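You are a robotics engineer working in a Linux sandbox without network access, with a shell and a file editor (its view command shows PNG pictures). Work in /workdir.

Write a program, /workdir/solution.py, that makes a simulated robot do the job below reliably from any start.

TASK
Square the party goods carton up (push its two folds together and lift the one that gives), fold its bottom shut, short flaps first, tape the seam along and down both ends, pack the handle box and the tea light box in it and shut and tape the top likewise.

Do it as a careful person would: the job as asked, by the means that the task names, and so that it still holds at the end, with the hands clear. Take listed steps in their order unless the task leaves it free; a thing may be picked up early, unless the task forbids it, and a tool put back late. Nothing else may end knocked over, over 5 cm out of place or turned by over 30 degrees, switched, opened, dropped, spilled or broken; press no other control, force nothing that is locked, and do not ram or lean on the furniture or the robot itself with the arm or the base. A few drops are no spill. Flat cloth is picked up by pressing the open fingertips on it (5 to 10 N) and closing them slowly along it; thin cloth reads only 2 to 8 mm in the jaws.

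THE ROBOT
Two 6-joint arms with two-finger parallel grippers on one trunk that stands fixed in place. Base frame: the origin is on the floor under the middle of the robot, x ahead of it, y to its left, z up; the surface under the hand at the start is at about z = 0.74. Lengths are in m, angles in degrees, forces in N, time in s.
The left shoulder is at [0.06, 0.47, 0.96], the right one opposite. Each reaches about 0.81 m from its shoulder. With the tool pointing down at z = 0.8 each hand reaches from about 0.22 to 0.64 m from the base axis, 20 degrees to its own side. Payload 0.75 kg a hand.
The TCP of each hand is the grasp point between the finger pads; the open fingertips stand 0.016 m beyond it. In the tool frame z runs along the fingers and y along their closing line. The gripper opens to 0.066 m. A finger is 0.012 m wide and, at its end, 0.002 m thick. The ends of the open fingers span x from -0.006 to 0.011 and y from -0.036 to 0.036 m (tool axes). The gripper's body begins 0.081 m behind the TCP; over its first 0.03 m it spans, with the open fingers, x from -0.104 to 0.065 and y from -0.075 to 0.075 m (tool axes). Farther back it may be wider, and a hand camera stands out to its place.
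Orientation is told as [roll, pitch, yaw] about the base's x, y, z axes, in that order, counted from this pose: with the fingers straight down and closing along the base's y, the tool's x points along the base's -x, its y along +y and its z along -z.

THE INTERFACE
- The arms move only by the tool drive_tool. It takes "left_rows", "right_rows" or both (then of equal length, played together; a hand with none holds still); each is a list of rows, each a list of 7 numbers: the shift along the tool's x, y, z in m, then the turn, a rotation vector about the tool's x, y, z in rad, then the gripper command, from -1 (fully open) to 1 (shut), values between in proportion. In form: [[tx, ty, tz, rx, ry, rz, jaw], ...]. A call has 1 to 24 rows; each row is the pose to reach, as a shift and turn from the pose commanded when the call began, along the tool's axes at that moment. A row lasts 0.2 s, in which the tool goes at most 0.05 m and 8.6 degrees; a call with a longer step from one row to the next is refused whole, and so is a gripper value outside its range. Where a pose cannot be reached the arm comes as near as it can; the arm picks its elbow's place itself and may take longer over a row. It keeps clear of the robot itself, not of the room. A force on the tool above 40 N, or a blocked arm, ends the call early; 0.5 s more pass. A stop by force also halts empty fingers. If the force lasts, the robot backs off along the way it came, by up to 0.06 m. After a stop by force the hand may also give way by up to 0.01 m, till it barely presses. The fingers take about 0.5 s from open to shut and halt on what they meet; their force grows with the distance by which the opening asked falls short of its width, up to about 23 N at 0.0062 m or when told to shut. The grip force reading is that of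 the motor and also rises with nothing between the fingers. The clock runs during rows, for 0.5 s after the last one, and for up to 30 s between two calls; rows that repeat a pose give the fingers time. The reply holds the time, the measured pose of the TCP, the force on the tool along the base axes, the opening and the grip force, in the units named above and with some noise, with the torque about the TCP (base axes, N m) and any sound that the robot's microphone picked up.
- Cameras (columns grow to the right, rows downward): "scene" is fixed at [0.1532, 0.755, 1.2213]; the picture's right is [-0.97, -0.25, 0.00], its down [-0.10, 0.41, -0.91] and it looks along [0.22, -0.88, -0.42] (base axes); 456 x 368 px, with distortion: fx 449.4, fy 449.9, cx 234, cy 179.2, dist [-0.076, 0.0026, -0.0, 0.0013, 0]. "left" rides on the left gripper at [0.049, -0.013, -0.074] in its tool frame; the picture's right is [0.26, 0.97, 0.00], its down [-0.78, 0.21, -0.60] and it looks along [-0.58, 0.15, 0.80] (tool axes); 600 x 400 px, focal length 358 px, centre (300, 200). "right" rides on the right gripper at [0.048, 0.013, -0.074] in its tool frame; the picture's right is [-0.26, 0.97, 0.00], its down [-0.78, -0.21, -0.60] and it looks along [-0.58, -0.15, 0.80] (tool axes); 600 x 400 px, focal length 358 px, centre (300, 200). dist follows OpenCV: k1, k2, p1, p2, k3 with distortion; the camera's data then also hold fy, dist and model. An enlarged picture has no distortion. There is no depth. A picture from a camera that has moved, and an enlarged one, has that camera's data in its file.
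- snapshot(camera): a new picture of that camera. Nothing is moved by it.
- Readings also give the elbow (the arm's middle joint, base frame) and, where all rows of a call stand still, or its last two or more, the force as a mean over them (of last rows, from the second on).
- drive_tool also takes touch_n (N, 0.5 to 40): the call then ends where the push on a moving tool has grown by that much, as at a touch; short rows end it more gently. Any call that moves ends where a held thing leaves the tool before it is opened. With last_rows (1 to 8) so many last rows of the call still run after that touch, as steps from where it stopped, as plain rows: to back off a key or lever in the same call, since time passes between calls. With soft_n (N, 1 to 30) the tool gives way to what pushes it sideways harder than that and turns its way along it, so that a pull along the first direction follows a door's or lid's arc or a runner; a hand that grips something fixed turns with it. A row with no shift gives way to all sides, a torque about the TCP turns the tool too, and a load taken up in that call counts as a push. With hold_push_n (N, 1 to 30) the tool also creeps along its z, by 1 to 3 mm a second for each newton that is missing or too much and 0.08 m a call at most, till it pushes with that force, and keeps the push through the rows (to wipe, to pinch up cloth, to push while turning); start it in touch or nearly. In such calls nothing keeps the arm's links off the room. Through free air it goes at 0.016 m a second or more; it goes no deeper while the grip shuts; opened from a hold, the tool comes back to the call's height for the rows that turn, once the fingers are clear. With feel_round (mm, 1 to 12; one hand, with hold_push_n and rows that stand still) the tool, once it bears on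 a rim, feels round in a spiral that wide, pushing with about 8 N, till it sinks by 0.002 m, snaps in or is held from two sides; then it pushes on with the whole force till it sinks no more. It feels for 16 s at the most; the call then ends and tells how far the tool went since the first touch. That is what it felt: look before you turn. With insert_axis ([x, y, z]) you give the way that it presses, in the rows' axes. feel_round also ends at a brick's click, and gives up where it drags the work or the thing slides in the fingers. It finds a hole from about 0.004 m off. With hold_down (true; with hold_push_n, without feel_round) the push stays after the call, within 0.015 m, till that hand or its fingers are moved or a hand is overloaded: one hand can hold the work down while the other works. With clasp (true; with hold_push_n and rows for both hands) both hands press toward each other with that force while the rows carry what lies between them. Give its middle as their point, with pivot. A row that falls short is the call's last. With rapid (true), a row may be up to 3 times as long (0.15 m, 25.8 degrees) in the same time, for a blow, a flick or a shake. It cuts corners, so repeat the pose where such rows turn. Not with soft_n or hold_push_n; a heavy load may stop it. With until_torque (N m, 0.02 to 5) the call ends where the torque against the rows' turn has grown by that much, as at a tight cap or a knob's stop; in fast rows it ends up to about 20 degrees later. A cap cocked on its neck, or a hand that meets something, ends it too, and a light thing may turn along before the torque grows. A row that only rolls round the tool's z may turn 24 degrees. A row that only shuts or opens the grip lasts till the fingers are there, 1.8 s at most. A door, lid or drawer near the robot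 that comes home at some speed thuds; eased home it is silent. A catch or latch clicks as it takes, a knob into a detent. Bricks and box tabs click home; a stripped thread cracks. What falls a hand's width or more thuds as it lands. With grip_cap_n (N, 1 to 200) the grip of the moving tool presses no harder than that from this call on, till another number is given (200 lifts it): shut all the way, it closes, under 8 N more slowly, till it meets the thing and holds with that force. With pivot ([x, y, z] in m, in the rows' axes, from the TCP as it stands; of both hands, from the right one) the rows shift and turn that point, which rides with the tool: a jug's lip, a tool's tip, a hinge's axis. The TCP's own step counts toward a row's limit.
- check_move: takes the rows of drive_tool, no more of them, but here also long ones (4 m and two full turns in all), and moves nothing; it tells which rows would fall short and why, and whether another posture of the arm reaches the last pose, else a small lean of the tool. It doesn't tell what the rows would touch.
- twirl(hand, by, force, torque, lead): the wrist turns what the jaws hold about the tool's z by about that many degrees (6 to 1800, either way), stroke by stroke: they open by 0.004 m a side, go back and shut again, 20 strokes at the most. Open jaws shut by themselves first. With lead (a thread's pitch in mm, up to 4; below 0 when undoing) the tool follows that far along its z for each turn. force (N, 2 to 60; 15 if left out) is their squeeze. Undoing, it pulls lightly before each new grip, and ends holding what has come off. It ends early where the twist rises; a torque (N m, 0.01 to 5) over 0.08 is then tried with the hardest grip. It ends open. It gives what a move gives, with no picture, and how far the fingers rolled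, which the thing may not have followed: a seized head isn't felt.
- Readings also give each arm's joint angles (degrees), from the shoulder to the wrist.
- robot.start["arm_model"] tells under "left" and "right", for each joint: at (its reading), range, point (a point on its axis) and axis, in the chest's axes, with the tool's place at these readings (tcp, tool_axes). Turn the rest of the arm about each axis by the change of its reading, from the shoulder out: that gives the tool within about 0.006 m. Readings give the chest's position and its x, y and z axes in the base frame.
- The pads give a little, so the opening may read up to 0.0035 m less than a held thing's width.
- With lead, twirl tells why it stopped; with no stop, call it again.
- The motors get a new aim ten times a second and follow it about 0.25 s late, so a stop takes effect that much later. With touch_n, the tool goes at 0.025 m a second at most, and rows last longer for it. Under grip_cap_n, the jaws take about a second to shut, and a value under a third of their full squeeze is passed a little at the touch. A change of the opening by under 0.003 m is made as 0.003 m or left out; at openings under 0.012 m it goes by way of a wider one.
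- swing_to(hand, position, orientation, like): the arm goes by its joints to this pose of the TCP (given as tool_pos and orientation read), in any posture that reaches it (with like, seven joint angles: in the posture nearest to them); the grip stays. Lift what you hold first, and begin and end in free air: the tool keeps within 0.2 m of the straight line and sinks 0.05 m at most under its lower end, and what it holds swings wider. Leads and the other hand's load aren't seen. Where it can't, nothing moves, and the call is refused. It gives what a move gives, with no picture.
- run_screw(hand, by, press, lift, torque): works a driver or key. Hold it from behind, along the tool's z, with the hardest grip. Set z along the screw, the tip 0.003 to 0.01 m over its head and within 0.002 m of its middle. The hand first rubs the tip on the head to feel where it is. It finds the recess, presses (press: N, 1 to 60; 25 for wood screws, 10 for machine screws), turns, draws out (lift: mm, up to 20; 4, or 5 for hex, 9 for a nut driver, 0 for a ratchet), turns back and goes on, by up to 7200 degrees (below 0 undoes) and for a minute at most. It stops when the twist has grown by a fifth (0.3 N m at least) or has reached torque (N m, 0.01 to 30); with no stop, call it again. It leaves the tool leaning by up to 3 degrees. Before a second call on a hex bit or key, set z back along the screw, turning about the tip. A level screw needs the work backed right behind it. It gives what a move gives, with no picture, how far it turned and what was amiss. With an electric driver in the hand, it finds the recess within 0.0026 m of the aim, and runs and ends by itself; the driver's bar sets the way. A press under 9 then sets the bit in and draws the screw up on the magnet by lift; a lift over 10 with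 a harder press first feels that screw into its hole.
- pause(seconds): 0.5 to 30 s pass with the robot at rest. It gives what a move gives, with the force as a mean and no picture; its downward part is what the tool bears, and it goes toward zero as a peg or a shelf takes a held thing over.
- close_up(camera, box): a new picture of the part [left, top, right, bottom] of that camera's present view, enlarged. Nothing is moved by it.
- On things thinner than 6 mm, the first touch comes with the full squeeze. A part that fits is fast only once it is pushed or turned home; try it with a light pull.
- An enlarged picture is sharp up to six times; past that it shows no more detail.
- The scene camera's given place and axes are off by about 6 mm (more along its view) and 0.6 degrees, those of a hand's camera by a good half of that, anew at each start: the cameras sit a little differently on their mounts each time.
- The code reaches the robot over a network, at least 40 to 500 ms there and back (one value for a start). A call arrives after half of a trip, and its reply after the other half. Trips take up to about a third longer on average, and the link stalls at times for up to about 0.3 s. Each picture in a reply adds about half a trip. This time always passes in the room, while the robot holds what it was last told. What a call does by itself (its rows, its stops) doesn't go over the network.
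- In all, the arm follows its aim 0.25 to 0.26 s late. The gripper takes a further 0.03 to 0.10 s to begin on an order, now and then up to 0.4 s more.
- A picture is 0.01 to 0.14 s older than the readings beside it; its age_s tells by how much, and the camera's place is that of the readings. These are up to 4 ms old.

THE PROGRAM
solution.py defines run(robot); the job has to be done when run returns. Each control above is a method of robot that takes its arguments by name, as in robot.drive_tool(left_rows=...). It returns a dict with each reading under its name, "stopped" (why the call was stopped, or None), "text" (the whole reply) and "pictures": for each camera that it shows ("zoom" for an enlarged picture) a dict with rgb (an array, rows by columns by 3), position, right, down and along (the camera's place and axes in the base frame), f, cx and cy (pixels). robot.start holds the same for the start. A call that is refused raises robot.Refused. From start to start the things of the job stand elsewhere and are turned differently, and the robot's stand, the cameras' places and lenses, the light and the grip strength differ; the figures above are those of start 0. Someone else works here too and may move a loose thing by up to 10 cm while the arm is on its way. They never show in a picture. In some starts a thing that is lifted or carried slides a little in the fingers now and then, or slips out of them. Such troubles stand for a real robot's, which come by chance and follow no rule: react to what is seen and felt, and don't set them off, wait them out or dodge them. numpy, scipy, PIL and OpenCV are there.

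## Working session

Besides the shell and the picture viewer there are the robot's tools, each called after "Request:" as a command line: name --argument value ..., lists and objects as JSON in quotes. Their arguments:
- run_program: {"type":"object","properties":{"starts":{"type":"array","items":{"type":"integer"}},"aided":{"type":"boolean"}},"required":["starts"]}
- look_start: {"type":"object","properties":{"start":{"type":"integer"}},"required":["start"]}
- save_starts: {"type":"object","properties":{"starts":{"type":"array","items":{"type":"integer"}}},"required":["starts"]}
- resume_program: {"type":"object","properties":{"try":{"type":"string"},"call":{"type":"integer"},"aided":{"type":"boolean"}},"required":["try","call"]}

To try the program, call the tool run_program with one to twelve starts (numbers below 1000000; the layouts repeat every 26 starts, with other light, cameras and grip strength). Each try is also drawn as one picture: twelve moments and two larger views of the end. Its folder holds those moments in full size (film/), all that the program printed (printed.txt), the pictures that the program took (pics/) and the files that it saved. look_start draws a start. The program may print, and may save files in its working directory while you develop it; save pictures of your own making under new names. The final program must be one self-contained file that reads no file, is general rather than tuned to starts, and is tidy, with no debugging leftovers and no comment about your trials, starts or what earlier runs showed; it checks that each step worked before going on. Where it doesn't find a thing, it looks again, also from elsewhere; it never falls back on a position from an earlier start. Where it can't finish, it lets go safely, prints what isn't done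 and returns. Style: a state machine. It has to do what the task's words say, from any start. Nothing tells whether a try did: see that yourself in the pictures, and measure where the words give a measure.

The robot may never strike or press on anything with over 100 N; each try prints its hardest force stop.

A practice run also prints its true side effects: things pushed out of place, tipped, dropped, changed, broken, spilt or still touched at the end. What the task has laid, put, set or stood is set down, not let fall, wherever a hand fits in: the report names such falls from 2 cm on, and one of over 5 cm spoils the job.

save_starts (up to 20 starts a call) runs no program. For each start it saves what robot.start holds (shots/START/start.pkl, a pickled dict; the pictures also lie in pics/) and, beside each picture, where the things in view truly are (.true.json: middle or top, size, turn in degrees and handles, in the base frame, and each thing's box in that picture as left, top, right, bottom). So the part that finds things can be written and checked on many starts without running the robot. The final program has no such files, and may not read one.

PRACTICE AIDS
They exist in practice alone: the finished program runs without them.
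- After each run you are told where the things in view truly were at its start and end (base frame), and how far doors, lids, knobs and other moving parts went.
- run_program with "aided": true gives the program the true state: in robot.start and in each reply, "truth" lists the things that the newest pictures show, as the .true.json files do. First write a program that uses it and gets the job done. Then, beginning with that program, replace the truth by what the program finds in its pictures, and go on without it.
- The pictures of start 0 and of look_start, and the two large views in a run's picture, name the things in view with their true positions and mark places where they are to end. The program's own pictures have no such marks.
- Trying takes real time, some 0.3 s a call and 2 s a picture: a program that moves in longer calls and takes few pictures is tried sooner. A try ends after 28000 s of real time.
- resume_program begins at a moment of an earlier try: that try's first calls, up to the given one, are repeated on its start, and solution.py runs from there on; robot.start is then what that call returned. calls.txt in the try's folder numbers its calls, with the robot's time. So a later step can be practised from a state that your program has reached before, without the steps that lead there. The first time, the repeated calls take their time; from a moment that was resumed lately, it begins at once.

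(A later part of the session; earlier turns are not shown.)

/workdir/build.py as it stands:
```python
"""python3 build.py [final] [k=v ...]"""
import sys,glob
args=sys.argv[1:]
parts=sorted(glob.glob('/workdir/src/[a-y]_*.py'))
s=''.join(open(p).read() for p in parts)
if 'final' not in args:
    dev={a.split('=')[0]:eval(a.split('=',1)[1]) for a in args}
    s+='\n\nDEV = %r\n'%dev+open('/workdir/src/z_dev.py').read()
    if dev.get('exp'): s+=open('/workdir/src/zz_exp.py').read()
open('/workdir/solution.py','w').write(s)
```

```bash
cd /workdir && cat src/d_boxes.py src/z_dev.py
```

```text
# ---------------------------------------------------------------------------- handling the boxes

Grasp = namedtuple("Grasp", "flip pitch roll skew offset")
PACKING_PITCH, PACKING_LEAN, DOUBT = 18, 22, 0.012
ANY_GRASP = sorted((Grasp(*choice) for choice in itertools.product(
    (0, 180), range(-40, 51, 10), range(-20, 21, 10), range(-20, 21, 10), (0, 0.02, -0.02, 0.04, -0.04))),
    key=lambda grasp: abs(grasp.pitch - 10) + 3 * abs(grasp.roll) + 4 * abs(grasp.skew) + 700 * abs(grasp.offset))
PACKING_GRASPS = [Grasp(flip, PACKING_PITCH, 0, 0, 0) for flip in (0, 180)]


def grasp_pose(name, place, grasp, rise=0.0, jaw=OPEN):
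    """The hand at a box or over it; a hand that is pitched far stands back, so that its camera sees the box."""
    frame = rot_z(place.yaw + grasp.flip + grasp.skew) @ rot_x(grasp.roll)
    point = place.point(grasp.offset, 0, TABLE + BOX_SIZES[name][2] - 0.01)
    back = max(0.0, rise - 0.03) * sind(max(0, grasp.pitch - 5))
    return Pose(point + frame @ vec(-back, 0, rise), frame @ rot_y(-grasp.pitch) @ TOOL_DOWN, jaw)


def clear_of_robot(pose):
    """Whether the gripper's body stays off the plate that the robot stands on."""
    body = pose.p + np.array(list(itertools.product((-0.104, 0.065), (-0.075, 0.075), (-0.081, -0.111)))) @ pose.R.T
    return not np.any((body[:, 0] < 0.18) & (body[:, 2] < 0.84))


def can_grasp(name, place, grasp, doubt=0.0):
    """Whether the left hand can take the box, even if it lies by doubt off its place and is turned a little."""
    if BOX_SIZES[name][1] / cosd(grasp.skew) + 0.012 * abs(sind(grasp.skew)) > 0.058:
        return False
    offsets = [(0, 0, 0)] + [doubt * vec(*heading(angle)[:2], turn) for angle in range(0, 360, 90)
                             for turn in (-300, 300) if doubt]
    paths = ([grasp_pose(name, Place(*(vec(*place) + offset)), grasp, rise) for rise in (0.1, 0)] for offset in offsets)
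    return all(within_reach("left", *path) and clear_of_robot(path[-1]) for path in paths)


def packing_grasp(name, place, doubt=0.0):
    return next((grasp for grasp in PACKING_GRASPS if can_grasp(name, place, grasp, doubt)), None)


def gap_between(outline, other):
    """The clear distance between two rectangles, below zero where they overlap."""
    gaps = []
    for one, two in ((outline, other), (other, outline)):
        for corner, neighbour in zip(one, np.roll(one, 1, axis=0)):
            gaps.append(((two - corner) @ unit(corner - neighbour)).min())
    return max(gaps)


class BoxWork:
    """The moves that the left hand makes with the boxes."""

    def __init__(self, arms, eyes):
        self.arms, self.eyes = arms, eyes
        self.name = self.taken_from = self.height = None

    def pick(self, name, place, grasp):
        """Takes a box, looking again on the way down, and notes the height that the hand reads at the grip."""
        arms = self.arms
        arms.swing(left=grasp_pose(name, place, grasp, 0.12))
        for rise in (0.12, 0.04):
            for _ in range(3):
                arms.move(left=grasp_pose(name, place, grasp, rise))
                trim = arms.settle(left=grasp_pose(name, place, grasp, rise))["left"]
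                before, place = place, self.eyes.box_below(name, place)
                if posture("left", grasp_pose(name, place, grasp)) is None:
                    raise Trouble(f"the {name} has moved out of reach")
                if before.distance(place) < 0.015:
                    break
        for rise in (0.03, 0):
            arms.move(left=shifted(grasp_pose(name, place, grasp, rise), trim), step=0.012)
            if rise:
                trim = arms.settle(left=grasp_pose(name, place, grasp, rise))["left"]
        if arms.pose("left").p[2] > grasp_pose(name, place, grasp).p[2] + 0.012:
            raise Trouble(f"a finger has landed on the {name}")
        arms.grip("left", SHUT, hold=5, grip_cap_n=14)
        self.name, self.taken_from, self.height = name, (place, grasp), arms.pose("left").p[2]
        arms.move(left=shifted(grasp_pose(name, place, grasp, 0.1, SHUT), trim), step=0.02)
        self.check_grip()

    def holds(self):
        return self.name is not None and 0.03 < self.arms.width("left") < BOX_SIZES[self.name][1] + 0.006

    def check_grip(self):
        if not self.holds():
            raise Dropped(f"the {self.name} is not in the hand")

    def release(self, jaw=OPEN):
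        self.arms.grip("left", jaw)
        self.name = None

    def put(self, place, grasp):
        """Sets the held box down on the table."""
        arms, name = self.arms, self.name
        arms.swing(left=grasp_pose(name, place, grasp, 0.1, SHUT), step=0.025, turn=6)
        arms.move(left=grasp_pose(name, place, grasp, 0.025, SHUT), step=0.02)
        self.check_grip()
        arms.move(left=shifted(arms.command["left"], (self.height - 0.005 - arms.pose("left").p[2]) * UP), step=0.008)
        self.release()
        arms.move(left=grasp_pose(name, place, grasp, 0.12), step=0.025)

    def set_down(self):
        """Puts a box that is still in the hand back where it was taken."""
        if self.holds():
            place, grasp = self.taken_from
            hand = self.arms.pose("left", SHUT)
            if hand.p[1] < place.y - 0.05:
                hand = shifted(hand, max(0, RIM_UPRIGHT + FLAP + 0.06 - hand.p[2]) * UP)
                self.arms.move(left=[hand, shifted(hand, vec(0, place.y - hand.p[1], 0))], step=0.02)
            self.put(place, grasp)
        self.name = None

    def pack(self, carton, lean):
        """Lowers the held box into the carton and sets it down with the hand at lean, which takes it to one side.

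        The gripper's body is nearly as wide as the carton, so its ends pass the flaps' edges one after the other.
        """
        arms, width = self.arms, BOX_SIZES[self.name][1]
        brim, floor = RIM_UPRIGHT + FLAP, self.height + 2 * BOARD + width / 2 * abs(sind(lean))
        ajar = jaw_for(min(width + 0.012, 0.066))

        def at(z, lean=PACKING_LEAN, across=0.0, jaw=SHUT):
            for more in range(10):
                axes = rot_z(carton.yaw + 180) @ rot_x(lean) @ rot_y(-PACKING_PITCH - more) @ TOOL_DOWN
                pose = Pose(vec(*(carton.point(0.018, across) + 0.09 * axes[:, 2])[:2], z), axes, jaw)
                if stretch("left", pose) < 0.59:
                    break
            return pose

        def lower(*path):
            arms.move(left=[shifted(pose, trim) for pose in path], step=0.012)
            lag = arms.pose("left").p[2] - path[-1].p[2]
            print("pack lag", round(lag, 4))
            if lag > 0.025:
                raise Trouble("the hand does not get into the carton")
            trim[2] -= np.clip(lag, -0.008, 0.008)

        over = at(brim + 0.06, across=0.018)
        arms.swing(left=shifted(over, 0.29 * heading(carton.yaw)), step=0.025, turn=6)
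        arms.move(left=over, step=0.025)
        trim = arms.settle(left=over)["left"]
        self.check_grip()
        lower(at(brim, across=0.018), at(brim - 0.025, across=-0.018))
        lower(at(brim - 0.068, across=-0.018))
        lower(at(brim - 0.072, across=0.018), at(brim - 0.118, across=0.018))
        lower(at(brim - 0.12), at(brim - 0.12, lean), at(floor + 0.025, lean))
        arms.move(left=shifted(arms.command["left"], (floor - 0.008 - arms.pose("left").p[2]) * UP), step=0.008)
        print("pack", self.name, arms.pose("left").p[2] - floor, carton.local(arms.pose("left").p))
        if arms.pose("left").p[2] > floor + 0.016:
            raise Trouble(f"the {self.name} does not come down on the carton's floor")
        self.release(ajar)
        arms.move(left=[shifted(at(brim - 0.11, side, jaw=ajar), trim) for side in (lean, PACKING_LEAN)]
                  + [at(brim + 0.06, jaw=OPEN)], step=0.02)

    def look_into(self, carton):
        sight, camera = unit(vec(-0.47, 0.12, 0.88)), vec(0.049, -0.013, -0.074)
        axes = leaning(carton.yaw, 32, 180)
        self.arms.swing(left=Pose(carton.point(z=TABLE) - axes @ (0.4 * sight + camera), axes, OPEN))


# ---------------------------------------------------------------------------- DEV ONLY
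import pickle, os, traceback
np.set_printoptions(precision=4, suppress=True, linewidth=170)
SEEN = dict(truth={}, fresh=[], pictures={}, fits=[])
mm = lambda v: "(" + " ".join("%.0f" % (x * 1e3) for x in v) + ")"
show = lambda p: "(%.0f %.0f %.1f)" % (p[0] * 1e3, p[1] * 1e3, p[2])


def off(p, t, period=360):
    return "" if t is None else "err(%.0f %.0f %.1f)" % ((p[0] - t[0]) * 1e3, (p[1] - t[1]) * 1e3, wrap(p[2] - t[2], period))


def true_middle():
    t = SEEN["truth"]
    if "carton" not in SEEN["fresh"] or "carton back wall" not in SEEN["fresh"]:
        return Place(*t["carton inside top"]["centre"][:2], t["carton inside top"]["yaw"]) if "carton inside top" in SEEN["fresh"] else None
    c = (vec(*t["carton"]["centre"]) + vec(*t["carton back wall"]["centre"])) / 2
    return Place(c[0], c[1], t["carton"]["yaw"])


def true_roller(hand):
    g = SEEN["truth"]["blue tape gun"]
    h = vec(*g["handles"][0]); d = unit(vec(*g["centre"]) - h)
    y = -unit(hand.R[:, 1] - d * (hand.R[:, 1] @ d)); a = math.degrees(math.atan2(0.017, 0.0935))
    return h + 0.235 * (d * cosd(a) - y * sind(a)) - 0.0335 * (y * cosd(a) + d * sind(a))


def describe(kind, result, args, arms):
    t = {k: v for k, v in SEEN["truth"].items() if k in SEEN["fresh"]}
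    flaps = " ".join("".join(w[0] for w in k.split()[1:]) + "=%.0f" % v["now"] for k, v in sorted(t.items()) if "now" in v and "carton" in k and abs(v["now"]) > 1.5 and ("wall" not in k or "left" in k))
    thing = lambda n, add=0: (*t[n]["centre"][:2], t[n]["yaw"] + add) if n in t else None
    if kind.startswith("gun"):
        g = t.get("blue tape gun")
        return show(result) + off(result, g and (*Place(*g["handles"][0][:2], g["yaw"]).point(0.13, 0.0265)[:2], g["yaw"]))
    if kind == "boxes": return " ".join(n[0] + show(p) + off(p, thing(n), 180) for n, p in result.items())
    if kind == "box_below": return args[0][0] + show(result) + off(result, thing(args[0]), 180)
    if kind == "lying": return show(result[0]) + off(result[0], thing("carton", 180)) + " open %.0f " % result[1] + flaps
    if kind == "standing": return show(result.place) + off(result.place, true_middle(), 180) + " skew %.0f short %s long %s | " % (result.skew, result.short_flaps.round(), result.long_flaps.round()) + flaps
    if kind == "short_flaps": return show(result[0]) + off(result[0], true_middle(), 180) + " %s | " % result[1] + flaps
    if kind == "roller":
        c, r = args[0], result; tc = true_middle(); hand = arms.pose("right")
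        text = show(c) + off(c, tc, 180) + " at " + mm(c.local(r)) + " hand " + mm((r - hand.p) @ hand.R)
        if tc and "blue tape gun" in t: text += " err " + mm(c.local(r) - tc._replace(yaw=c.yaw + wrap(tc.yaw - c.yaw, 180)).local(true_roller(hand)))
        return text
    if kind in ("roller_on_top", "roller_ahead"):
        tc = true_middle()
        return mm(result) + (" true " + mm(tc._replace(yaw=args[0].yaw + wrap(tc.yaw - args[0].yaw, 180)).local(true_roller(arms.pose("right")))[:2]) if tc and "blue tape gun" in t else "")
    return str(result)


def logged(kind):
    plain_method = getattr(Eyes, kind)
    def method(self, *args, **options):
        SEEN.update(fresh=[], pictures={}, fits=[]); mounts = copy.deepcopy(self.mounts); text = "UNSEEN"
        try:
            result = plain_method(self, *args, **options)
            try: text = describe(kind, result, args, self.arms)
            except Exception as e: text = repr(e)
            return result
        finally:
            print("   [%d] %s %s sup %s" % (self.arms.count, kind, text, " ".join(SEEN["fits"])))
            pickle.dump(dict(kind=kind, call=self.arms.count, pictures=SEEN["pictures"], truth=SEEN["truth"], fresh=SEEN["fresh"], mounts=mounts, astride=self.astride,
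                             hands={h: tuple(self.arms.pose(h, self.arms.width(h))) for h in HANDS}, args=[plain(a) for a in args], options=options),
                        open("look_%03d_%s.pkl" % (self.arms.count, kind), "wb"))
    setattr(Eyes, kind, method)
for kind in [k for k in vars(Eyes) if not k.startswith("_") and k not in ("look", "hand_view", "locate", "shut", "fit_lying", "fit_standing")]: logged(kind)
_fit = fit
def fit(model, views, start, slack, **options):
    found = _fit(model, views, start, slack, **options)
    if slack[0] > 1e-5: SEEN["fits"].append("%.2f" % found.support)
    return found


_call = Arms.call
Arms.count = 0
def _counted(self, tool, **arguments):
    self.count += 1
    reply = _call(self, tool, **arguments)
    if tool == "snapshot":
        SEEN["pictures"][arguments["camera"]] = reply["pictures"][arguments["camera"]]
        for thing in reply.get("truth") or []:
            name = thing["name"].replace("party goods ", "")
            SEEN["truth"][name] = thing; SEEN["fresh"].append(name)
    return reply
Arms.call = _counted
def spy(arms, camera=None):
    if not (camera or DEV.get("spy")): return ""
    t = {x["name"].replace("party goods ", ""): x for x in arms.call("snapshot", camera=camera or DEV["spy"]).get("truth") or []}
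    if "carton" not in t or "carton back wall" not in t: return str([(k, v["now"]) for k, v in t.items() if "wall" in k])
    c = (vec(*t["carton"]["centre"]) + vec(*t["carton back wall"]["centre"])) / 2
    return "C %s %s %s lw %s" % (np.round(c * 1e3).astype(int), t["carton"]["yaw"], t["carton"].get("tilt"), [t.get("carton " + k, {}).get("now") for k in ("left wall", "left bottom flap", "right bottom flap", "left top flap")])
_drive = Arms.drive
def _traced(self, rows, options):
    try:
        _drive(self, rows, options)
    finally:
        where = [f for f in traceback.extract_stack() if f.filename.endswith("solution.py") and f.name not in ("run", "drive", "move", "_traced", "both", "swing", "settle", "grip", "go", "_go", "press")][-1]
        f = lambda v, k=1: "(" + " ".join("%.0f" % (x * k) for x in v) + ")"
        heard = " ".join(line[6:] for line in self.readings["text"].splitlines() if line.startswith("heard"))
        with open("trace.txt", "a") as out:
            print("[%d] %s:%d" % (self.count, where.name, where.lineno), *["%s %s d%s F%s w%.0f" % (h[0], f(self.tip(h), 1e3), f(self.tip(h) - rows[h][-1].p - rows[h][-1].R @ TIP, 1e3), f(self.readings[h + "_wrist_force"]), self.width(h) * 1e3) for h in rows], self.readings["stopped"] or "", heard, spy(self), file=out)
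Arms.drive = _traced
_plain_go = Taping.go
def _go(self, along, z, lean):
    torque = _plain_go(self, along, z, lean); arms = self.arms; hand = arms.pose("right"); carton = self.carton
    heard = " ".join(line[6:] for line in arms.readings["text"].splitlines() if line.startswith("heard")); true = ""
    if DEV.get("roller"):
        SEEN["fresh"] = []; arms.call("snapshot", camera="right"); arms.call("snapshot", camera=DEV["roller"])
        if true_middle(): SEEN["middle"] = true_middle()._replace(yaw=carton.yaw + wrap(true_middle().yaw - carton.yaw, 180))
        carton = SEEN.get("middle", carton)
        g = SEEN["truth"]["blue tape gun"]; d = carton.local(vec(*g["handles"][0])) - carton.local(true_roller(hand))
        true = "true" + "*" * ("middle" in SEEN) + mm(carton.local(true_roller(hand) - TOP[self.end] * UP)) + " lean %.0f" % math.degrees(math.atan2(d[0], d[2])) + " C" + show(carton) + " F" + mm(arms.force("right") @ rot_z(carton.yaw) / 1e3)
    print("[%d]" % arms.count, mm((along, z, lean / 1e3)), "side %.0f" % (self.trim[1] * 1e3), "read", mm(self.read()), "est", mm(self.where()), true, "T%.2f" % torque, "w%.1f" % (arms.width("right") * 1e3), heard, file=open("tape.txt", "a"))
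    return torque
Taping.go = _go


def plain(v):
    if isinstance(v, (Place, Pose, Grasp)): return ("@", type(v).__name__, tuple(v))
    if isinstance(v, Taping): return ("#", data(v))
    if type(v) is dict: return {k: plain(x) for k, x in v.items()}
    if type(v) is tuple: return tuple(plain(x) for x in v)
    return v


def unplain(v, job=None):
    if isinstance(v, tuple) and v and isinstance(v[0], str) and v[0] == "@": return globals()[v[1]](*v[2])
    if isinstance(v, tuple) and v and isinstance(v[0], str) and v[0] == "#":
        t = Taping(job.arms, job.eyes, None, None, None); vars(t).update(unplain(v[1])); return t
    if type(v) is dict: return {k: unplain(x, job) for k, x in v.items()}
    if type(v) is tuple: return tuple(unplain(x, job) for x in v)
    return v


def data(o):
    return {k: plain(v) for k, v in vars(o).items() if k not in ("robot", "readings", "arms", "eyes", "work", "box_work", "gun_work")}


_init = Trouble.__init__
def _where(self, *args):
    _init(self, *args)
    if not isinstance(self, Unseen): print("   !!", args, [(f.name, f.lineno) for f in traceback.extract_stack() if f.filename.endswith("solution.py") and not f.name.startswith("_") and f.name not in ("run", "step", "move", "both")])
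Trouble.__init__ = _where
_print = print
def print(*args, **options):
    """Everything goes to log.txt; the reply gets only states and troubles."""
    if "file" in options: return _print(*args, **options)
    with open("log.txt", "a") as out: _print(*args, file=out)
    if DEV.get("loud") or not str(args[0]).startswith((" ", "==", "span", "flap", "gave", "park", "pack lag")): _print(*args)


def run(robot):
    job = Job(robot)
    parts = dict(job=job, arms=job.arms, eyes=job.eyes, gun=job.gun_work, box=job.box_work)
    if DEV.get("resume"):
        import glob
        saved = pickle.load(open(glob.glob("/workdir/runs/%s*/at_%03d_*.pkl" % DEV["resume"])[0], "rb"))
        for k, o in parts.items(): vars(o).update(unplain(saved.get(k, {}), job))
        vars(job).pop("creasings", None); job.state = DEV.get("state", saved["state"]); vars(job).pop("to_pack", None); job.done |= set(DEV.get("done", ()))
        if job.taping: job.rips[job.taping.end] = job.taping.rips
        for k in ("short", "long"):
            for e in RIM:
                if job.bends[e, k]: job.bends[e, dict(short=SHORT_FLAPS, long=LONG_FLAPS)[k].wall] = 4
        job.arms.call("pause", seconds=0.5)
    if DEV.get("exp"):
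        return experiment(job)
    count = troubles = 0
    while job.state and count < DEV.get("states", 150):
        count += 1
        print("== [%d] %s %s t=%.0f" % (job.arms.count, job.end, job.state, job.arms.readings["time_s"]))
        pickle.dump(dict(state=job.state, **{k: data(o) for k, o in parts.items()}), open("at_%03d_%s.pkl" % (job.arms.count, job.state), "wb"))
        if job.state == DEV.get("until") and count > 1: break
        if job.state == "recover":
            for h in HANDS: print("  ", h, job.arms.pose(h).p, job.arms.readings[h + "_joint angles"], job.arms.readings[h + "_wrist_force"], job.arms.width(h))
            troubles += 1
            if troubles > DEV.get("troubles", 2): break
        job.step()
    print("END", job.end, job.state, [step for step in STEPS if step not in job.done])
```

```bash
cd /workdir && cat src/e_gun.py
```

```text
# ---------------------------------------------------------------------------- handling the tape gun

GUN_NOSE = 0.235
ROLLER_IN_HAND = vec(0.088, 0.036, 0.21)
NEAR_LEAN = 57
LOOSE_GRIP, LIGHT_GRIP = 5, 10


def holds_gun(arms):
    return 0.018 < arms.width("right") < 0.03


def check_gun(arms):
    if not holds_gun(arms):
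        raise Dropped("the tape gun is not in the hand")


class GunWork:
    """The moves that the right hand makes with the tape gun."""

    def __init__(self, arms, eyes):
        self.arms, self.eyes = arms, eyes
        self.lying = None

    @staticmethod
    def on_arc(gun, angle, rise=0.0, jaw=SHUT):
        """The hand at the handle while the gun is tipped up by angle about its nose, and turned if the wrist needs it."""
        handle = gun.point(*GUN_GRIP)
        yaw = max(gun.yaw, azimuth_of(handle - SHOULDER["right"]) + 9)
        along = GUN_NOSE * (1 - cosd(angle)) - GUN_GRIP[2] * sind(angle)
        z = GUN_NOSE * sind(angle) + GUN_GRIP[2] * cosd(angle)
        return Pose(Place(*handle[:2], yaw).point(along, 0, TABLE + z + rise), leaning(yaw + 180, angle / 3, 180), jaw)

    def grip_handle(self, gun):
        """Grips the lying gun's handle lightly; returns where the gun lies and the correction of the hand's aim."""
        arms = self.arms
        arms.swing(right=self.on_arc(gun, 0, 0.16, OPEN))
        for _ in range(3):
            arms.move(right=self.on_arc(gun, 0, 0.09, OPEN))
            trim = arms.settle(right=self.on_arc(gun, 0, 0.09, OPEN))["right"]
            before, gun = gun, self.eyes.gun_below(gun)
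            if before.distance(gun) < 0.015:
                break
        arms.move(right=[shifted(self.on_arc(gun, 0, rise, OPEN), trim) for rise in (0.05, 0.002)], step=0.015)
        arms.grip("right", SHUT, hold=6, grip_cap_n=LOOSE_GRIP)
        self.lying = gun
        check_gun(arms)
        return gun, trim

    def take(self, gun):
        """Lifts the handle, so that the gun swings down in the loose grip, and then the whole gun."""
        arms = self.arms
        gun, trim = self.grip_handle(gun)
        arms.move(right=[shifted(self.on_arc(gun, angle, 0.006), trim) for angle in range(5, 51, 5)], step=0.015, hold=0)
        arms.grip("right", SHUT, grip_cap_n=200)
        arms.move(right=shifted(self.on_arc(gun, 60, 0.07), vec(-0.03, 0, 0)), step=0.02, turn=4)
        check_gun(arms)
        return gun

    def put_back(self, gun, roller):
        """Sets the gun's nose on the table and lowers the handle; roller tells how far the gun hangs out of the hand."""
        arms, steep = self.arms, 58
        slide = np.clip(math.hypot(roller[0], roller[2]) - (GUN_ROLLER - GUN_GRIP)[0], -0.03, 0.03)
        gun = Place(*gun.point(-slide)[:2], gun.yaw)
        arms.move(right=shifted(self.on_arc(gun, steep, 0.07), vec(-0.03, 0, 0)), step=0.025, turn=5)
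        check_gun(arms)
        arms.move(right=self.on_arc(gun, steep, 0.0), step=0.015, hold=0)
        arms.move(right=[self.on_arc(gun, angle, 0.002) for angle in np.linspace(steep, 0, 10)[1:-1]]
                  + [self.on_arc(gun, 0, -0.002)], step=0.015, hold=2, grip_cap_n=LIGHT_GRIP)
        self.let_go(gun)

    def let_go(self, gun):
        self.arms.grip("right", OPEN, grip_cap_n=200)
        self.arms.move(right=self.on_arc(gun, 0, 0.14, OPEN), step=0.025)

    def lay_down(self):
        """Lays the gun, if it is in the hand, where it was just taken."""
        if holds_gun(self.arms):
            self.put_back(self.lying, ROLLER_IN_HAND)

    def slide(self, gun, goal):
        """Slides the lying gun to goal by its handle."""
        gun, trim = self.grip_handle(gun)
        self.arms.grip("right", SHUT, grip_cap_n=200)
        self.arms.move(right=[shifted(self.on_arc(gun.toward(goal, share), 0, 0.002), trim)
                              for share in np.linspace(0, 1, 6)], step=0.012, turn=4)
        self.let_go(goal)

    def carry_out(self):
        """Takes the gun toward the carton and lets it swing plumb under the skewed hand."""
        self.arms.move(right=CARRY, step=0.025, turn=5)
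        self.arms.swing(right=SKEWED, step=0.025, turn=6)
        self.arms.grip("right", SHUT, hold=4, grip_cap_n=LIGHT_GRIP)
        self.arms.grip("right", SHUT, grip_cap_n=200)

    def carry_back(self):
        self.arms.move(right=SKEWED, step=0.025, turn=5)
        self.arms.swing(right=CARRY, step=0.025, turn=6)


CARRY = Pose(vec(0.31, -0.50, 1.14), leaning(180, 10, 180), SHUT)
SKEWED = Pose(vec(0.33, -0.36, 1.21), leaning(167, 20, -90) @ rot_y(-32), SHUT)


class Taping:
    """One run of the held gun up the far wall, along the seam and down the near wall.

    A stage is the roller's aim along the seam, its height over the top, and the lean of the gun toward the near end.
    The tape is heard to rip off its roll as it sticks, some three times on the way over a wall.
    """

    def __init__(self, arms, eyes, carton, end, rips):
        self.arms, self.eyes, self.carton, self.end, self.rips = arms, eyes, carton, end, rips
        self.roller, self.trim, self.drift = ROLLER_IN_HAND, np.zeros(3), np.zeros(2)
        self.along = self.first = self.depth = self.edge = 0.0
        self.part, self.misses = "far", 0

    def pose(self, along, z, lean):
        """The hand's pose that has the gun hanging in the seam's plane at a stage."""
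        skew = math.degrees(math.atan2(self.roller[0], self.roller[2]))
        offset = math.degrees(math.asin(unit(self.roller)[1]))
        for more in range(16):
            axes = leaning(self.carton.yaw, lean + offset + more, -90) @ rot_y(-skew)
            pose = Pose(self.carton.point(*(vec(along, 0, TOP[self.end] + z) + self.trim)) - axes @ self.roller, axes, SHUT)
            if stretch("right", pose) < 0.596:
                break
        return pose

    def read(self):
        """Where the arm's readings put the roller, in the carton's frame."""
        hand = self.arms.pose("right")
        return self.carton.local(hand.p + hand.R @ self.roller - TOP[self.end] * UP)

    def where(self):
        return self.read()[:2] + self.drift

    def go(self, along, z, lean):
        """Goes to a stage and returns the torque that pries the gun up."""
        self.arms.move(right=self.pose(along, z, lean), step=0.01)
        self.rips[self.part] += "rip" in self.arms.listen()
        check_gun(self.arms)
        return self.arms.torque("right") @ heading(self.carton.yaw + 90)

    def line_up(self):
        """Brings the roller over the far end of the seam and measures where it is in the hand."""
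        arms, hover = self.arms, vec(-0.165, 0, 0.032)
        arms.move(right=self.pose(-0.15, 0.06, 25), step=0.025, turn=5)
        for swing in (0, 12, -12, 0, 24, -24):
            arms.move(right=self.pose(hover[0], hover[2], 15), step=0.015, hold=2)
            check_gun(arms)
            hand, lag, before = arms.pose("right"), hover + self.trim - self.read(), self.roller
            try:
                seen = self.eyes.roller(self.carton, self.end, self.roller)
            except Unseen:
                self.roller, self.trim = rot_y(swing) @ ROLLER_IN_HAND, 0.01 * UP
                continue
            self.roller, self.trim = (seen - hand.p) @ hand.R, lag * (0.5, 1, 0.5)
            if np.linalg.norm(self.roller - before) < 0.012:
                return
        raise Trouble("the roller is not found over the seam")

    def watch(self, find):
        """Learns from the left hand's picture how far the roller has drifted from the readings."""
        try:
            seen = find(self.carton, self.end, self.where()[0])
        except Unseen:
            self.misses += 1
            if self.misses > 2:
                raise
            return
        self.drift, self.misses = self.drift + np.clip(seen - self.where(), (-0.012, -0.03), (0.012, 0.03)), 0
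        if abs(self.drift[1]) > 0.05:
            raise Trouble("the gun has slipped in the hand")

    def wall(self, part, roll):
        """Rolls over a wall, and again to either side till the tape was heard to stick there."""
        self.part = part
        for shift in (0, 0.011, -0.011, 0.022, -0.022):
            roll(shift)
            if self.rips[part] >= 3 or (self.rips[part] == 2 and shift < 0):
                break

    def up_far_wall(self, shift):
        """Rolls up the wall and on till the roller is felt to pass its edge, which tells the top's height.

        Down the wall the gun has to hang plumb, or its plate is in the way. The wrist has play, so the
        roller only presses once the hand aims well into the carton, and then the arm gives sideways.
        """
        wall = -HALF_LENGTH - ROLLER_RADIUS

        def on_wall(carton, end, along):
            return vec(along, self.eyes.roller_ahead(carton, end, wall)[1])

        self.go(wall - 0.03, 0.025, 11)
        self.go(wall - 0.02, -0.054, 3)
        self.watch(self.eyes.roller_ahead)
        free, self.along = self.trim[1] + shift - self.where()[1], wall + 0.034
        self.trim[1] = free - 0.013
        for z, lean in ((-0.054, -5), (-0.038, -3), (-0.022, 0), (-0.009, 3)):
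            for _ in range(4):
                torque = self.go(self.along, z, lean)
                self.watch(on_wall)
                off = self.where()[1] - shift
                self.trim[1] -= np.clip(0.8 * off, -0.012, 0.012)
                self.along = min(self.along + np.clip(0.012 * (0.95 - torque), -0.008, 0.008), wall + 0.08)
                if torque > 0.55 and abs(off) < 0.008:
                    break
        for z in np.arange(0.001, 0.045, 0.007):
            if self.go(self.along, z, 6 + 200 * z) < 0.1 and self.along - self.read()[0] < 0.012:
                self.trim[1:] = free - shift, self.trim[2] + self.read()[2] - ROLLER_RADIUS - 0.002
                return
        raise Trouble("the roller does not pass the far wall's edge")

    def over_far_edge(self):
        """Tapes the first of the seam, as far as the left hand leaves room."""
        self.part, self.depth = "top", 0.004
        self.first = self.along = min(self.along - 0.012, -0.103)
        self.go(self.along, ROLLER_RADIUS + 0.006, 12)
        self.watch(self.eyes.roller_ahead)
        self.set_down(self.along)
        self.roll_till(lambda: self.along > self.first + 0.06, self.eyes.roller_ahead)
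        self.drift[0] = -0.018

    def on_top(self):
        lean = float(np.interp(self.along, (-0.08, -0.04, 0.1), (17, 19, NEAR_LEAN)))
        return self.along, ROLLER_RADIUS - 0.02 - 0.0008 * (lean - 19) - self.depth, lean

    def set_down(self, along):
        """Lifts the roller, which does not shift sideways while it presses, and sets it down on the seam."""
        self.along, off = along, self.where()[1]
        lean = self.on_top()[2]
        self.go(along, ROLLER_RADIUS + 0.008, lean)
        self.trim[1] -= off
        self.go(along, ROLLER_RADIUS + 0.006, lean)
        self.go(along + 0.012, ROLLER_RADIUS - 0.008, lean)
        self.along += 0.028

    def roll_till(self, arrived, find=None):
        """Rolls along the top, with the torque showing a firm press and the roller on the seam."""
        for _ in range(24):
            stage = self.on_top()
            torque = self.go(*stage)
            self.depth += np.clip(0.012 * (0.6 + 0.004 * stage[2] - torque), -0.006, 0.006)
            self.depth = float(np.clip(self.depth, -0.004, 0.03))
            if find:
                self.watch(find)
            lag, _, lift = self.read() - vec(self.along, 0, stage[1])
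            if lag < -0.036 or (torque > 0.45 and lift < 0.008 and self.along < -0.05):
                self.first += 0.012
                self.set_down(max(self.first, self.along - 0.03))
            elif abs(self.where()[1]) > 0.01:
                self.set_down(max(self.first, self.along - 0.05))
            else:
                self.trim[1] -= 0.5 * self.where()[1]
                if torque > 0.25 and arrived():
                    return
                self.along += 0.017 * (torque > 0.25)
        raise Trouble("the roller does not get along the seam")

    def roll_to(self, goal, find=None):
        self.along += 0.017
        self.roll_till(lambda: self.where()[0] > goal, find)

    def off_near_edge(self):
        """Rolls on till the gun drops off the near edge."""
        self.edge = 0.03
        for _ in range(10):
            self.along += 0.008
            if self.go(*self.on_top()) < -0.1:
                return
        raise Trouble("the roller does not come to the carton's near edge")

    def meets_near_wall(self, shift):
        """Moves in gently, so that the carton stays; tells whether the roller met the wall or passed over its edge."""
        self.go(self.along, self.edge, NEAR_LEAN)
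        self.trim[1] -= self.where()[1] - 0.008 - shift
        for along in self.along - np.arange(0.012, 0.095, 0.007):
            torque = self.go(along, self.edge, NEAR_LEAN)
            if self.read()[0] - along > 0.015 or torque > 0:
                return torque < 0
        return False

    def down_near_wall(self, shift):
        """Feels for the wall's edge from above, since the gun may hang low in the wrist's play, and rolls down."""
        while not self.meets_near_wall(shift):
            self.edge -= 0.012
            if self.edge < -0.045:
                raise Trouble("the roller does not meet the near wall")
        wall = self.read()[0]
        for z in np.maximum(self.edge - 0.012 * np.arange(7), -0.075):
            self.go(max(self.read()[0], wall - 0.014) - 0.026, z, NEAR_LEAN)
        self.go(self.along, z, NEAR_LEAN)

    def cut(self):
        """Draws the gun away till the tape breaks on its blade."""
        self.go(0.19, 0.07, 46)
        self.arms.move(right=self.pose(0.05, 0.1, 36), step=0.025, turn=5)

    def withdraw(self):
        """Takes the gun off the carton from wherever it is."""
        hand, (along, _, z) = self.arms.pose("right", SHUT), self.read()
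        aside = shifted(hand, (z < 0.01) * math.copysign(0.03, along) * heading(self.carton.yaw))
        path = [drawn_in("right", pose) for pose in (aside, shifted(aside, max(0, 0.07 - z) * UP))]
        self.arms.move(right=[pose for pose in path if posture("right", pose) is not None] + [SKEWED], step=0.015, turn=5)
```

```bash
cd /workdir && cat src/f_job.py
```

```text
# ---------------------------------------------------------------------------- the job

WORK = {"bottom": Place(0.395, -0.045, 90), "top": Place(0.365, -0.045, 90)}
TAPING = {"bottom": Place(0.365, -0.125, 167), "top": Place(0.39, -0.11, 167)}
TURNED_OVER = Place(0.365, -0.125, 177)
GUN_AREA, BLANK_AREA, BOX_AREA = vec(0.47, -0.61, TABLE), vec(0.40, -0.22, TABLE), vec(0.45, 0.14, TABLE)
LOOKS = ((0, 0.56, vec(0, 0, 0)), (25, 0.6, vec(-0.02, 0.05, 0)), (-25, 0.52, vec(0.04, -0.05, 0)))
OPENINGS = (0.020, 0.0165, 0.0235)
STEPS = ("square the carton up", "fold the bottom shut", "tape the bottom", "pack the handle box",
         "pack the tea light box", "fold the top shut", "tape the top", "put the tape gun back")
MOST_VISITS, MOST_TROUBLES, MOST_PASSES = 14, 12, 4


class Job:
    """The state machine. Each state returns the name of the next one, or None at the end."""

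    def __init__(self, robot):
        self.arms = Arms(robot)
        self.eyes = Eyes(self.arms)
        self.work = CartonWork(self.arms)
        self.box_work = BoxWork(self.arms, self.eyes)
        self.gun_work = GunWork(self.arms, self.eyes)
        self.taping = None
        self.end = "bottom"
        self.carton = self.gun = self.gun_home = self.blank_goal = None
        self.boxes, self.parked = {}, set()
        self.done, self.visits, self.bends = set(), Counter(), Counter()
        self.rips = {end: Counter() for end in RIM}
        self.state = self.failed = "survey"

    def run(self):
        while self.state:
            self.step()
        missing = [step for step in STEPS if step not in self.done]
        print("Not done: " + "; ".join(missing) if missing else "The carton is packed, shut and taped.")

    def step(self):
        state = self.state
        self.visits[self.end, state] += 1
        if self.visited(state) > (MOST_TROUBLES if state == "recover" else MOST_VISITS):
            self.state = "give_up"
            return
        try:
            self.state = getattr(self, state)()
        except Trouble as trouble:
            print(f"{state}: {trouble}")
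            self.failed = self.failed if state == "recover" else state
            self.state = None if state == "give_up" else "recover"

    def visited(self, state):
        return self.visits[self.end, state]

    def to_pack(self):
        return [name for name in BOX_SIZES if "pack the " + name not in self.done]

    # ------------------------------------------------------------------------ looking

    def see(self, target, find, hands=HANDS, azimuth=100):
        """Turns the hands' cameras on target and calls find; where that fails, looks from elsewhere."""
        for turn, distance, shift in LOOKS:
            self.arms.swing(**{hand: viewpoint(hand, target + shift, azimuth + turn, distance) for hand in hands})
            try:
                return find()
            except Unseen as unseen:
                last = unseen
        raise last

    def see_gun(self):
        self.gun = self.see(self.gun.point(-0.03, z=TABLE) if self.gun else GUN_AREA, self.eyes.gun, ("right",), -125)
        return self.gun

    def see_box(self, name):
        self.boxes.update(self.see(self.boxes[name].point(z=TABLE),
                                   lambda: self.eyes.boxes([name], ("left", "scene")), ("left",)))
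        return self.boxes[name]

    def see_lying(self):
        target = self.carton.point(-0.05, z=TABLE + 0.04) if self.carton else BLANK_AREA
        self.carton, opening = self.see(target, lambda: self.eyes.lying(flat=not self.visited("square_up")))
        return opening

    def see_standing(self, *stages, hands=HANDS):
        seen = self.see(self.carton.point(z=RIM[self.end] - 0.06),
                        lambda: self.eyes.standing(self.carton, self.end, stages, hands + ("scene",)), hands)
        self.carton = seen.place
        return seen

    # ------------------------------------------------------------------------ making ready

    def survey(self):
        self.gun_home = self.see_gun()
        self.blank_goal = Place(0.39, max(-0.09, self.gun.y + 0.503), 90)
        return "make_room"

    def make_room(self):
        """Moves each box that lies in the way, or where it cannot be taken for packing, to the left."""
        self.boxes = self.see(BOX_AREA, lambda: self.eyes.boxes(BOX_SIZES))
        for name in sorted(self.boxes, key=lambda name: self.boxes[name].x):
            room = self.outline(name)[:, 1].min() - self.blank_goal.y
            least, doubt = (0.235, 0) if name in self.parked else (0.26, DOUBT)
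            if room < least or not packing_grasp(name, self.boxes[name], doubt):
                self.park(name)
                return "make_room"
        return "place_blank"

    def outline(self, name):
        return self.boxes[name].corners(*BOX_SIZES[name][:2])

    def park(self, name):
        place, others = self.boxes[name], [self.outline(other) for other in self.to_pack() if other != name]
        slots = [Place(x, self.blank_goal.y + y, 0) for y in (0.305, 0.345, 0.385)
                 for x in (0.365, 0.55, 0.34, 0.58, 0.61, 0.46)]
        slots = [slot._replace(yaw=turn) for slot in slots for turn in (0, 180) if packing_grasp(name, slot, DOUBT)
                 and all(gap_between(slot.corners(*BOX_SIZES[name][:2]), other) > 0.03 for other in others)]
        for doubt, grasp in itertools.product((DOUBT, 0), ANY_GRASP):
            level = grasp._replace(roll=0, skew=0)
            if can_grasp(name, place, grasp, doubt):
                for slot in (slot for slot in slots if can_grasp(name, slot, level)):
                    print("park", name, place, grasp, slot)
                    self.box_work.pick(name, place, grasp)
                    self.box_work.put(slot, level)
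                    self.boxes[name] = slot
                    self.parked.add(name)
                    return
        raise Trouble(f"the {name} cannot be moved out of the way")

    def place_blank(self):
        """Slides the flat carton to where both hands reach its folds."""
        goal = self.blank_goal
        if self.see_lying() > 45:
            return "stand_up"
        if self.carton.distance(goal) < 0.02 and abs(self.carton.yaw - goal.yaw) < 7:
            return "square_up"
        if self.work.drag(self.carton, goal, {"left": 0.07, "right": -0.2}):
            self.carton = goal
            return "place_blank"
        nearer = Place(min(self.carton.x, goal.x), goal.y, self.carton.yaw)
        if self.work.drag(self.carton, nearer, {"right": BLANK_MIDDLE}):
            self.carton = nearer
            return "place_blank"
        raise Trouble("the flat carton is out of reach")

    # ------------------------------------------------------------------------ shaping the carton

    def square_up(self):
        self.work.raise_fold(self.carton, OPENINGS[(self.visited("square_up") - 1) % len(OPENINGS)])
        return "stand_up"

    def stand_up(self):
        """Rolls the opened carton off its side, so that it stands with its bottom up."""
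        opening = self.see_lying()
        if opening < 45:
            return "place_blank"
        self.done.add("square the carton up")
        middle = Place(*self.carton.point(-HALF_WIDTH * cosd(opening))[:2], self.carton.yaw)
        self.work.roll(middle, WORK["bottom"], STAND_UP)
        self.carton = WORK["bottom"]
        return "check_standing"

    def check_standing(self):
        stands = self.see(self.carton.point(z=TABLE + 0.1), lambda: self.eyes.stands(self.carton))
        return "break_short_flaps" if stands else "stand_up"

    def break_creases(self, flaps, goal):
        """Bends a pair of flaps in and notes whether they were felt to give."""
        fresh = not self.bends[self.end, flaps.wall] and self.visits[self.end, "missed"] < 2
        self.visits[self.end, "missed"] += fresh
        gave = self.work.break_creases(flaps, self.carton, goal, RIM[self.end], fresh)
        self.visits[self.end, "missed"] = 0
        self.bends[self.end, flaps.wall] += 2 if gave else 1
        self.carton = goal

    def broken(self, flaps, angle):
        """Whether flaps that are seen to lean in by angle are past their first resistance."""
        return self.bends[self.end, flaps.wall] >= (2 if angle > 10 else 4)

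    def break_short_flaps(self):
        """Gets the carton square, to where both hands work on it, and its short flaps past their first resistance."""
        seen = self.see_standing(UPRIGHT, *[BROKEN] * (self.visited("break_short_flaps") > 1))
        if self.broken(SHORT_FLAPS, seen.short_flaps[1]):
            return "crease_short_flaps"
        self.break_creases(SHORT_FLAPS, WORK[self.end])
        return "break_short_flaps"

    def crease_short_flaps(self):
        self.work.crease_short_flaps(self.carton, RIM[self.end])
        self.bends[self.end, "down"] += 1
        return "check_short_flaps"

    def check_short_flaps(self):
        """The short flaps have to be seen to stay down, or to have been felt twice against their walls."""
        self.carton, down = self.see(self.carton.point(z=RIM[self.end] - 0.06),
                                     lambda: self.eyes.short_flaps(self.carton, self.end))
        return "turn_for_taping" if self.bends[self.end, "down"] >= (1 if down else 2) else "crease_short_flaps"

    def steer_to(self, goal, seen, within):
        """Takes the carton to goal, by a long flap while these stand up; tells whether it was there already."""
        if seen.place.distance(goal) < within and abs(seen.place.yaw - goal.yaw) < 400 * within:
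            return True
        if self.bends[self.end, LONG_FLAPS.wall]:
            self.work.roll(seen.place, goal, CARRY_LEVEL[self.end])
        else:
            self.work.steer(seen.place, goal, RIM[self.end])
        self.carton = goal
        return False

    def turn_for_taping(self):
        """Turns the seam's line toward the robot and takes the long flaps past their first resistance."""
        seen = self.see_standing(CREASED, *[AJAR, SPRUNG] * (self.bends[self.end, LONG_FLAPS.wall] > 0),
                                 *[CLOSED] * bool(self.rips[self.end]))
        if not self.steer_to(TAPING[self.end], seen, 0.04 if self.rips[self.end] else 0.025):
            return "turn_for_taping"
        if self.broken(LONG_FLAPS, min(seen.long_flaps)):
            return "fold_long_flaps"
        self.break_creases(LONG_FLAPS, TAPING[self.end])
        return "turn_for_taping"

    def fold_long_flaps(self):
        self.work.shut_long_flaps(self.carton, RIM[self.end])
        self.see_standing(CLOSED, SPRUNG, hands=("right",))
        if not self.eyes.seam_closed(self.carton, self.end):
            raise Trouble("a long flap has escaped the hand")
        self.done.add(f"fold the {self.end} shut")
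        return "take_gun"

    # ------------------------------------------------------------------------ taping

    def take_gun(self):
        """The gun's home is where it was found, or where someone else has since moved it."""
        self.gun = self.gun_work.take(self.see_gun())
        if self.taping is None or ("put the tape gun back" in self.done and self.gun.distance(self.gun_home) > 0.05):
            self.gun_home = self.gun
        self.done.discard("put the tape gun back")
        self.taping = Taping(self.arms, self.eyes, self.carton, self.end, self.rips[self.end])
        self.gun_work.carry_out()
        return "tape_far_end"

    def tape_far_end(self):
        """Tapes up the far wall and on to the seam, till the tape holds the flaps for the left hand."""
        taping = self.taping
        taping.line_up()
        taping.wall("far", taping.up_far_wall)
        taping.over_far_edge()
        if not taping.rips["top"]:
            raise Trouble("the tape has not stuck on the seam")
        return "tape_seam"

    def tape_seam(self):
        self.work.lift_left()
        self.work.watch_from_left(self.carton, TOP[self.end])
        self.taping.watch(self.eyes.roller_on_top)
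        self.taping.roll_to(0.025, self.eyes.roller_on_top)
        self.work.steady(self.carton, TOP[self.end])
        self.taping.roll_to(0.085)
        return "tape_near_end"

    def tape_near_end(self):
        self.taping.off_near_edge()
        self.taping.wall("near", self.taping.down_near_wall)
        self.taping.cut()
        self.work.lift_left()
        return "return_gun"

    def return_gun(self):
        self.gun_work.carry_back()
        self.gun_work.put_back(self.gun_home, self.taping.roller)
        self.gun = self.gun_home
        return "check_gun_home"

    def check_gun_home(self):
        gun = self.see_gun()
        if gun.distance(self.gun_home) < 0.04 and abs(gun.yaw - self.gun_home.yaw) < 22:
            self.done.add("put the tape gun back")
        elif self.visited("check_gun_home") < MOST_PASSES + self.visited("check_tape"):
            self.gun_work.slide(gun, self.gun_home)
            return "check_gun_home"
        return "check_tape"

    def check_tape(self):
        """The flaps have to lie flat, the seam has to look taped, and the tape must have been heard on both walls."""
        rips, flat = self.rips[self.end], min(self.see_standing(CLOSED, SPRUNG).long_flaps) > 70
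        print("rips", dict(rips))
        if min(rips["far"], rips["near"]) >= 2:
            self.work.watch_from_left(self.carton, TOP[self.end])
            with contextlib.suppress(Unseen):
                if self.eyes.bare_seam(self.carton, self.end) < 0.008:
                    self.done.add(f"tape the {self.end}")
                    flat = True
        if not flat:
            self.done.discard(f"fold the {self.end} shut")
        if f"tape the {self.end}" not in self.done and self.visited("check_tape") < MOST_PASSES:
            return "turn_for_taping"
        return "turn_over" if flat and self.end == "bottom" else None

    # ------------------------------------------------------------------------ packing

    def turn_over(self):
        self.work.roll(self.see_standing(CLOSED, SPRUNG).place, TURNED_OVER, TURN_OVER)
        self.carton, self.end = TURNED_OVER, "top"
        return "turn_back"

    def turn_back(self):
        return "pack" if self.steer_to(WORK["top"], self.see_standing(UPRIGHT), 0.015) else "turn_back"

    def pack(self):
        name = self.to_pack()[0]
        carton, place = self.see_standing(UPRIGHT).place, self.see_box(name)
        grasp = packing_grasp(name, place, DOUBT) or packing_grasp(name, place)
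        if not grasp:
            self.park(name)
            return "pack"
        self.box_work.pick(name, place, grasp)
        self.box_work.pack(carton, PACKING_LEAN if len(self.to_pack()) == 2 else -PACKING_LEAN)
        return "check_packed"

    def check_packed(self):
        name = self.to_pack()[0]
        self.box_work.look_into(self.carton)
        if self.eyes.packed(name, self.carton):
            self.done.add("pack the " + name)
        return "pack" if self.to_pack() else "break_short_flaps"

    # ------------------------------------------------------------------------ when something goes wrong

    def free_hands(self):
        """Sets down what the hands hold, but for a gun that is already over the carton, and lifts them clear."""
        self.box_work.set_down()
        if self.failed == "take_gun":
            self.gun_work.lay_down()
        if self.failed not in GUN_STATES or not holds_gun(self.arms):
            self.arms.retreat(("right",) if self.failed == "take_gun" else HANDS)
        elif self.failed != "return_gun":
            self.taping.withdraw()
            self.arms.retreat(("left",))

    def recover(self):
        """Frees the hands and names the state that takes the failed one up again."""
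        self.free_hands()
        if self.failed in GUN_STATES:
            return "return_gun" if holds_gun(self.arms) else "check_gun_home"
        return RESUMING.get(self.failed, self.failed)

    def give_up(self):
        self.free_hands()
        if self.failed in GUN_STATES and holds_gun(self.arms):
            self.return_gun()
        self.arms.retreat()
        return None


GUN_STATES = ("tape_far_end", "tape_seam", "tape_near_end", "return_gun")
RESUMING = {"square_up": "place_blank", "stand_up": "check_standing", "crease_short_flaps": "check_short_flaps",
            "fold_long_flaps": "turn_for_taping", "pack": "check_packed"}


def run(robot):
    Job(robot).run()
```

```bash
cd /workdir && grep -n "" runs/126_start33/log.txt | sed -n 45,75p; python3 build.py "resume=('126_start33',171)" "until='take_gun'" troubles=3 loud=1
```

```text
45:== [167] bottom turn_for_taping t=266
46:   [171] standing (365 -149 167.1)err(5 -5 -0.9) skew -2 short [95. 95.] long [31. 15.] | bbf=14 fbf=31 lbf=90 lw=88 rbf=91 sup 0.89 0.89 0.88
47:== [171] bottom fold_long_flaps t=270
48:   [184] standing (356 -178 170.1)err(1 -4 -0.9) skew -2 short [90. 88.] long [52. 69.] | bbf=90 btf=-5 fbf=53 ftf=10 lbf=90 lw=88 rbf=90 sup 0.76 0.79
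49:   !! ('a long flap has escaped the hand',) [('fold_long_flaps', 1917)]
50:fold_long_flaps: a long flap has escaped the hand
51:== [184] bottom recover t=297
52:   left [ 0.2841 -0.1296  0.9704] [75.7, 46.7, 0.0, 39.8, -21.5, 70.4, 42.1] [-3.9, 11.2, 22.1] 0.0658
53:   right [ 0.2609 -0.4535  1.2308] [-11.3, -21.6, 0.0, 79.0, 19.1, 122.3, -81.0] [1.8, 0.3, -3.5] 0.0661
54:== [187] bottom turn_for_taping t=306
55:   [191] standing (343 -161 174.0)err(-0 -1 -0.0) skew -3 short [90. 90.] long [55. 54.] | bbf=53 fbf=53 lbf=90 lw=88 rbf=90 sup 0.69 0.78 0.88
56:span -0.0095
57:span -0.0095
58:== [200] bottom turn_for_taping t=329
59:   [204] standing (363 -129 168.8)err(5 -3 -0.2) skew -2 short [89. 90.] long [54. 52.] | bbf=53 fbf=53 lbf=90 lw=88 rbf=90 sup 0.69 0.82 0.88
60:== [204] bottom fold_long_flaps t=333
61:   [217] standing (350 -138 169.9)err(-6 1 -0.1) skew -1 short [88. 88.] long [92. 94.] | bbf=90 btf=-6 fbf=90 ftf=7 lbf=90 lw=88 rbf=90 sup 0.90 0.79
62:== [217] bottom take_gun t=360
63:   [220] gun (480 -519 -4.6) sup 0.91
64:   [224] gun_below (485 -541 -3.9)err(10 -7 -0.9) sup 0.95 0.95
65:   [227] gun_below (486 -541 -4.0)err(10 -8 -1.0) sup 0.96 0.96
66:== [237] bottom tape_far_end t=407
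67:      seam -2 0.3 0.48
68:   [240] roller (350 -138 169.9) at (-165 11 974) hand (95 32 213) sup 0.61 0.92
69:      band 1.61
70:   [243] roller_ahead (-154 -2) sup 
71:      band 1.38
72:   [245] roller_ahead (-136 -2) sup 
73:      band 1.33
74:   [247] roller_ahead (-136 -6) sup 
75:      band 1.36
```

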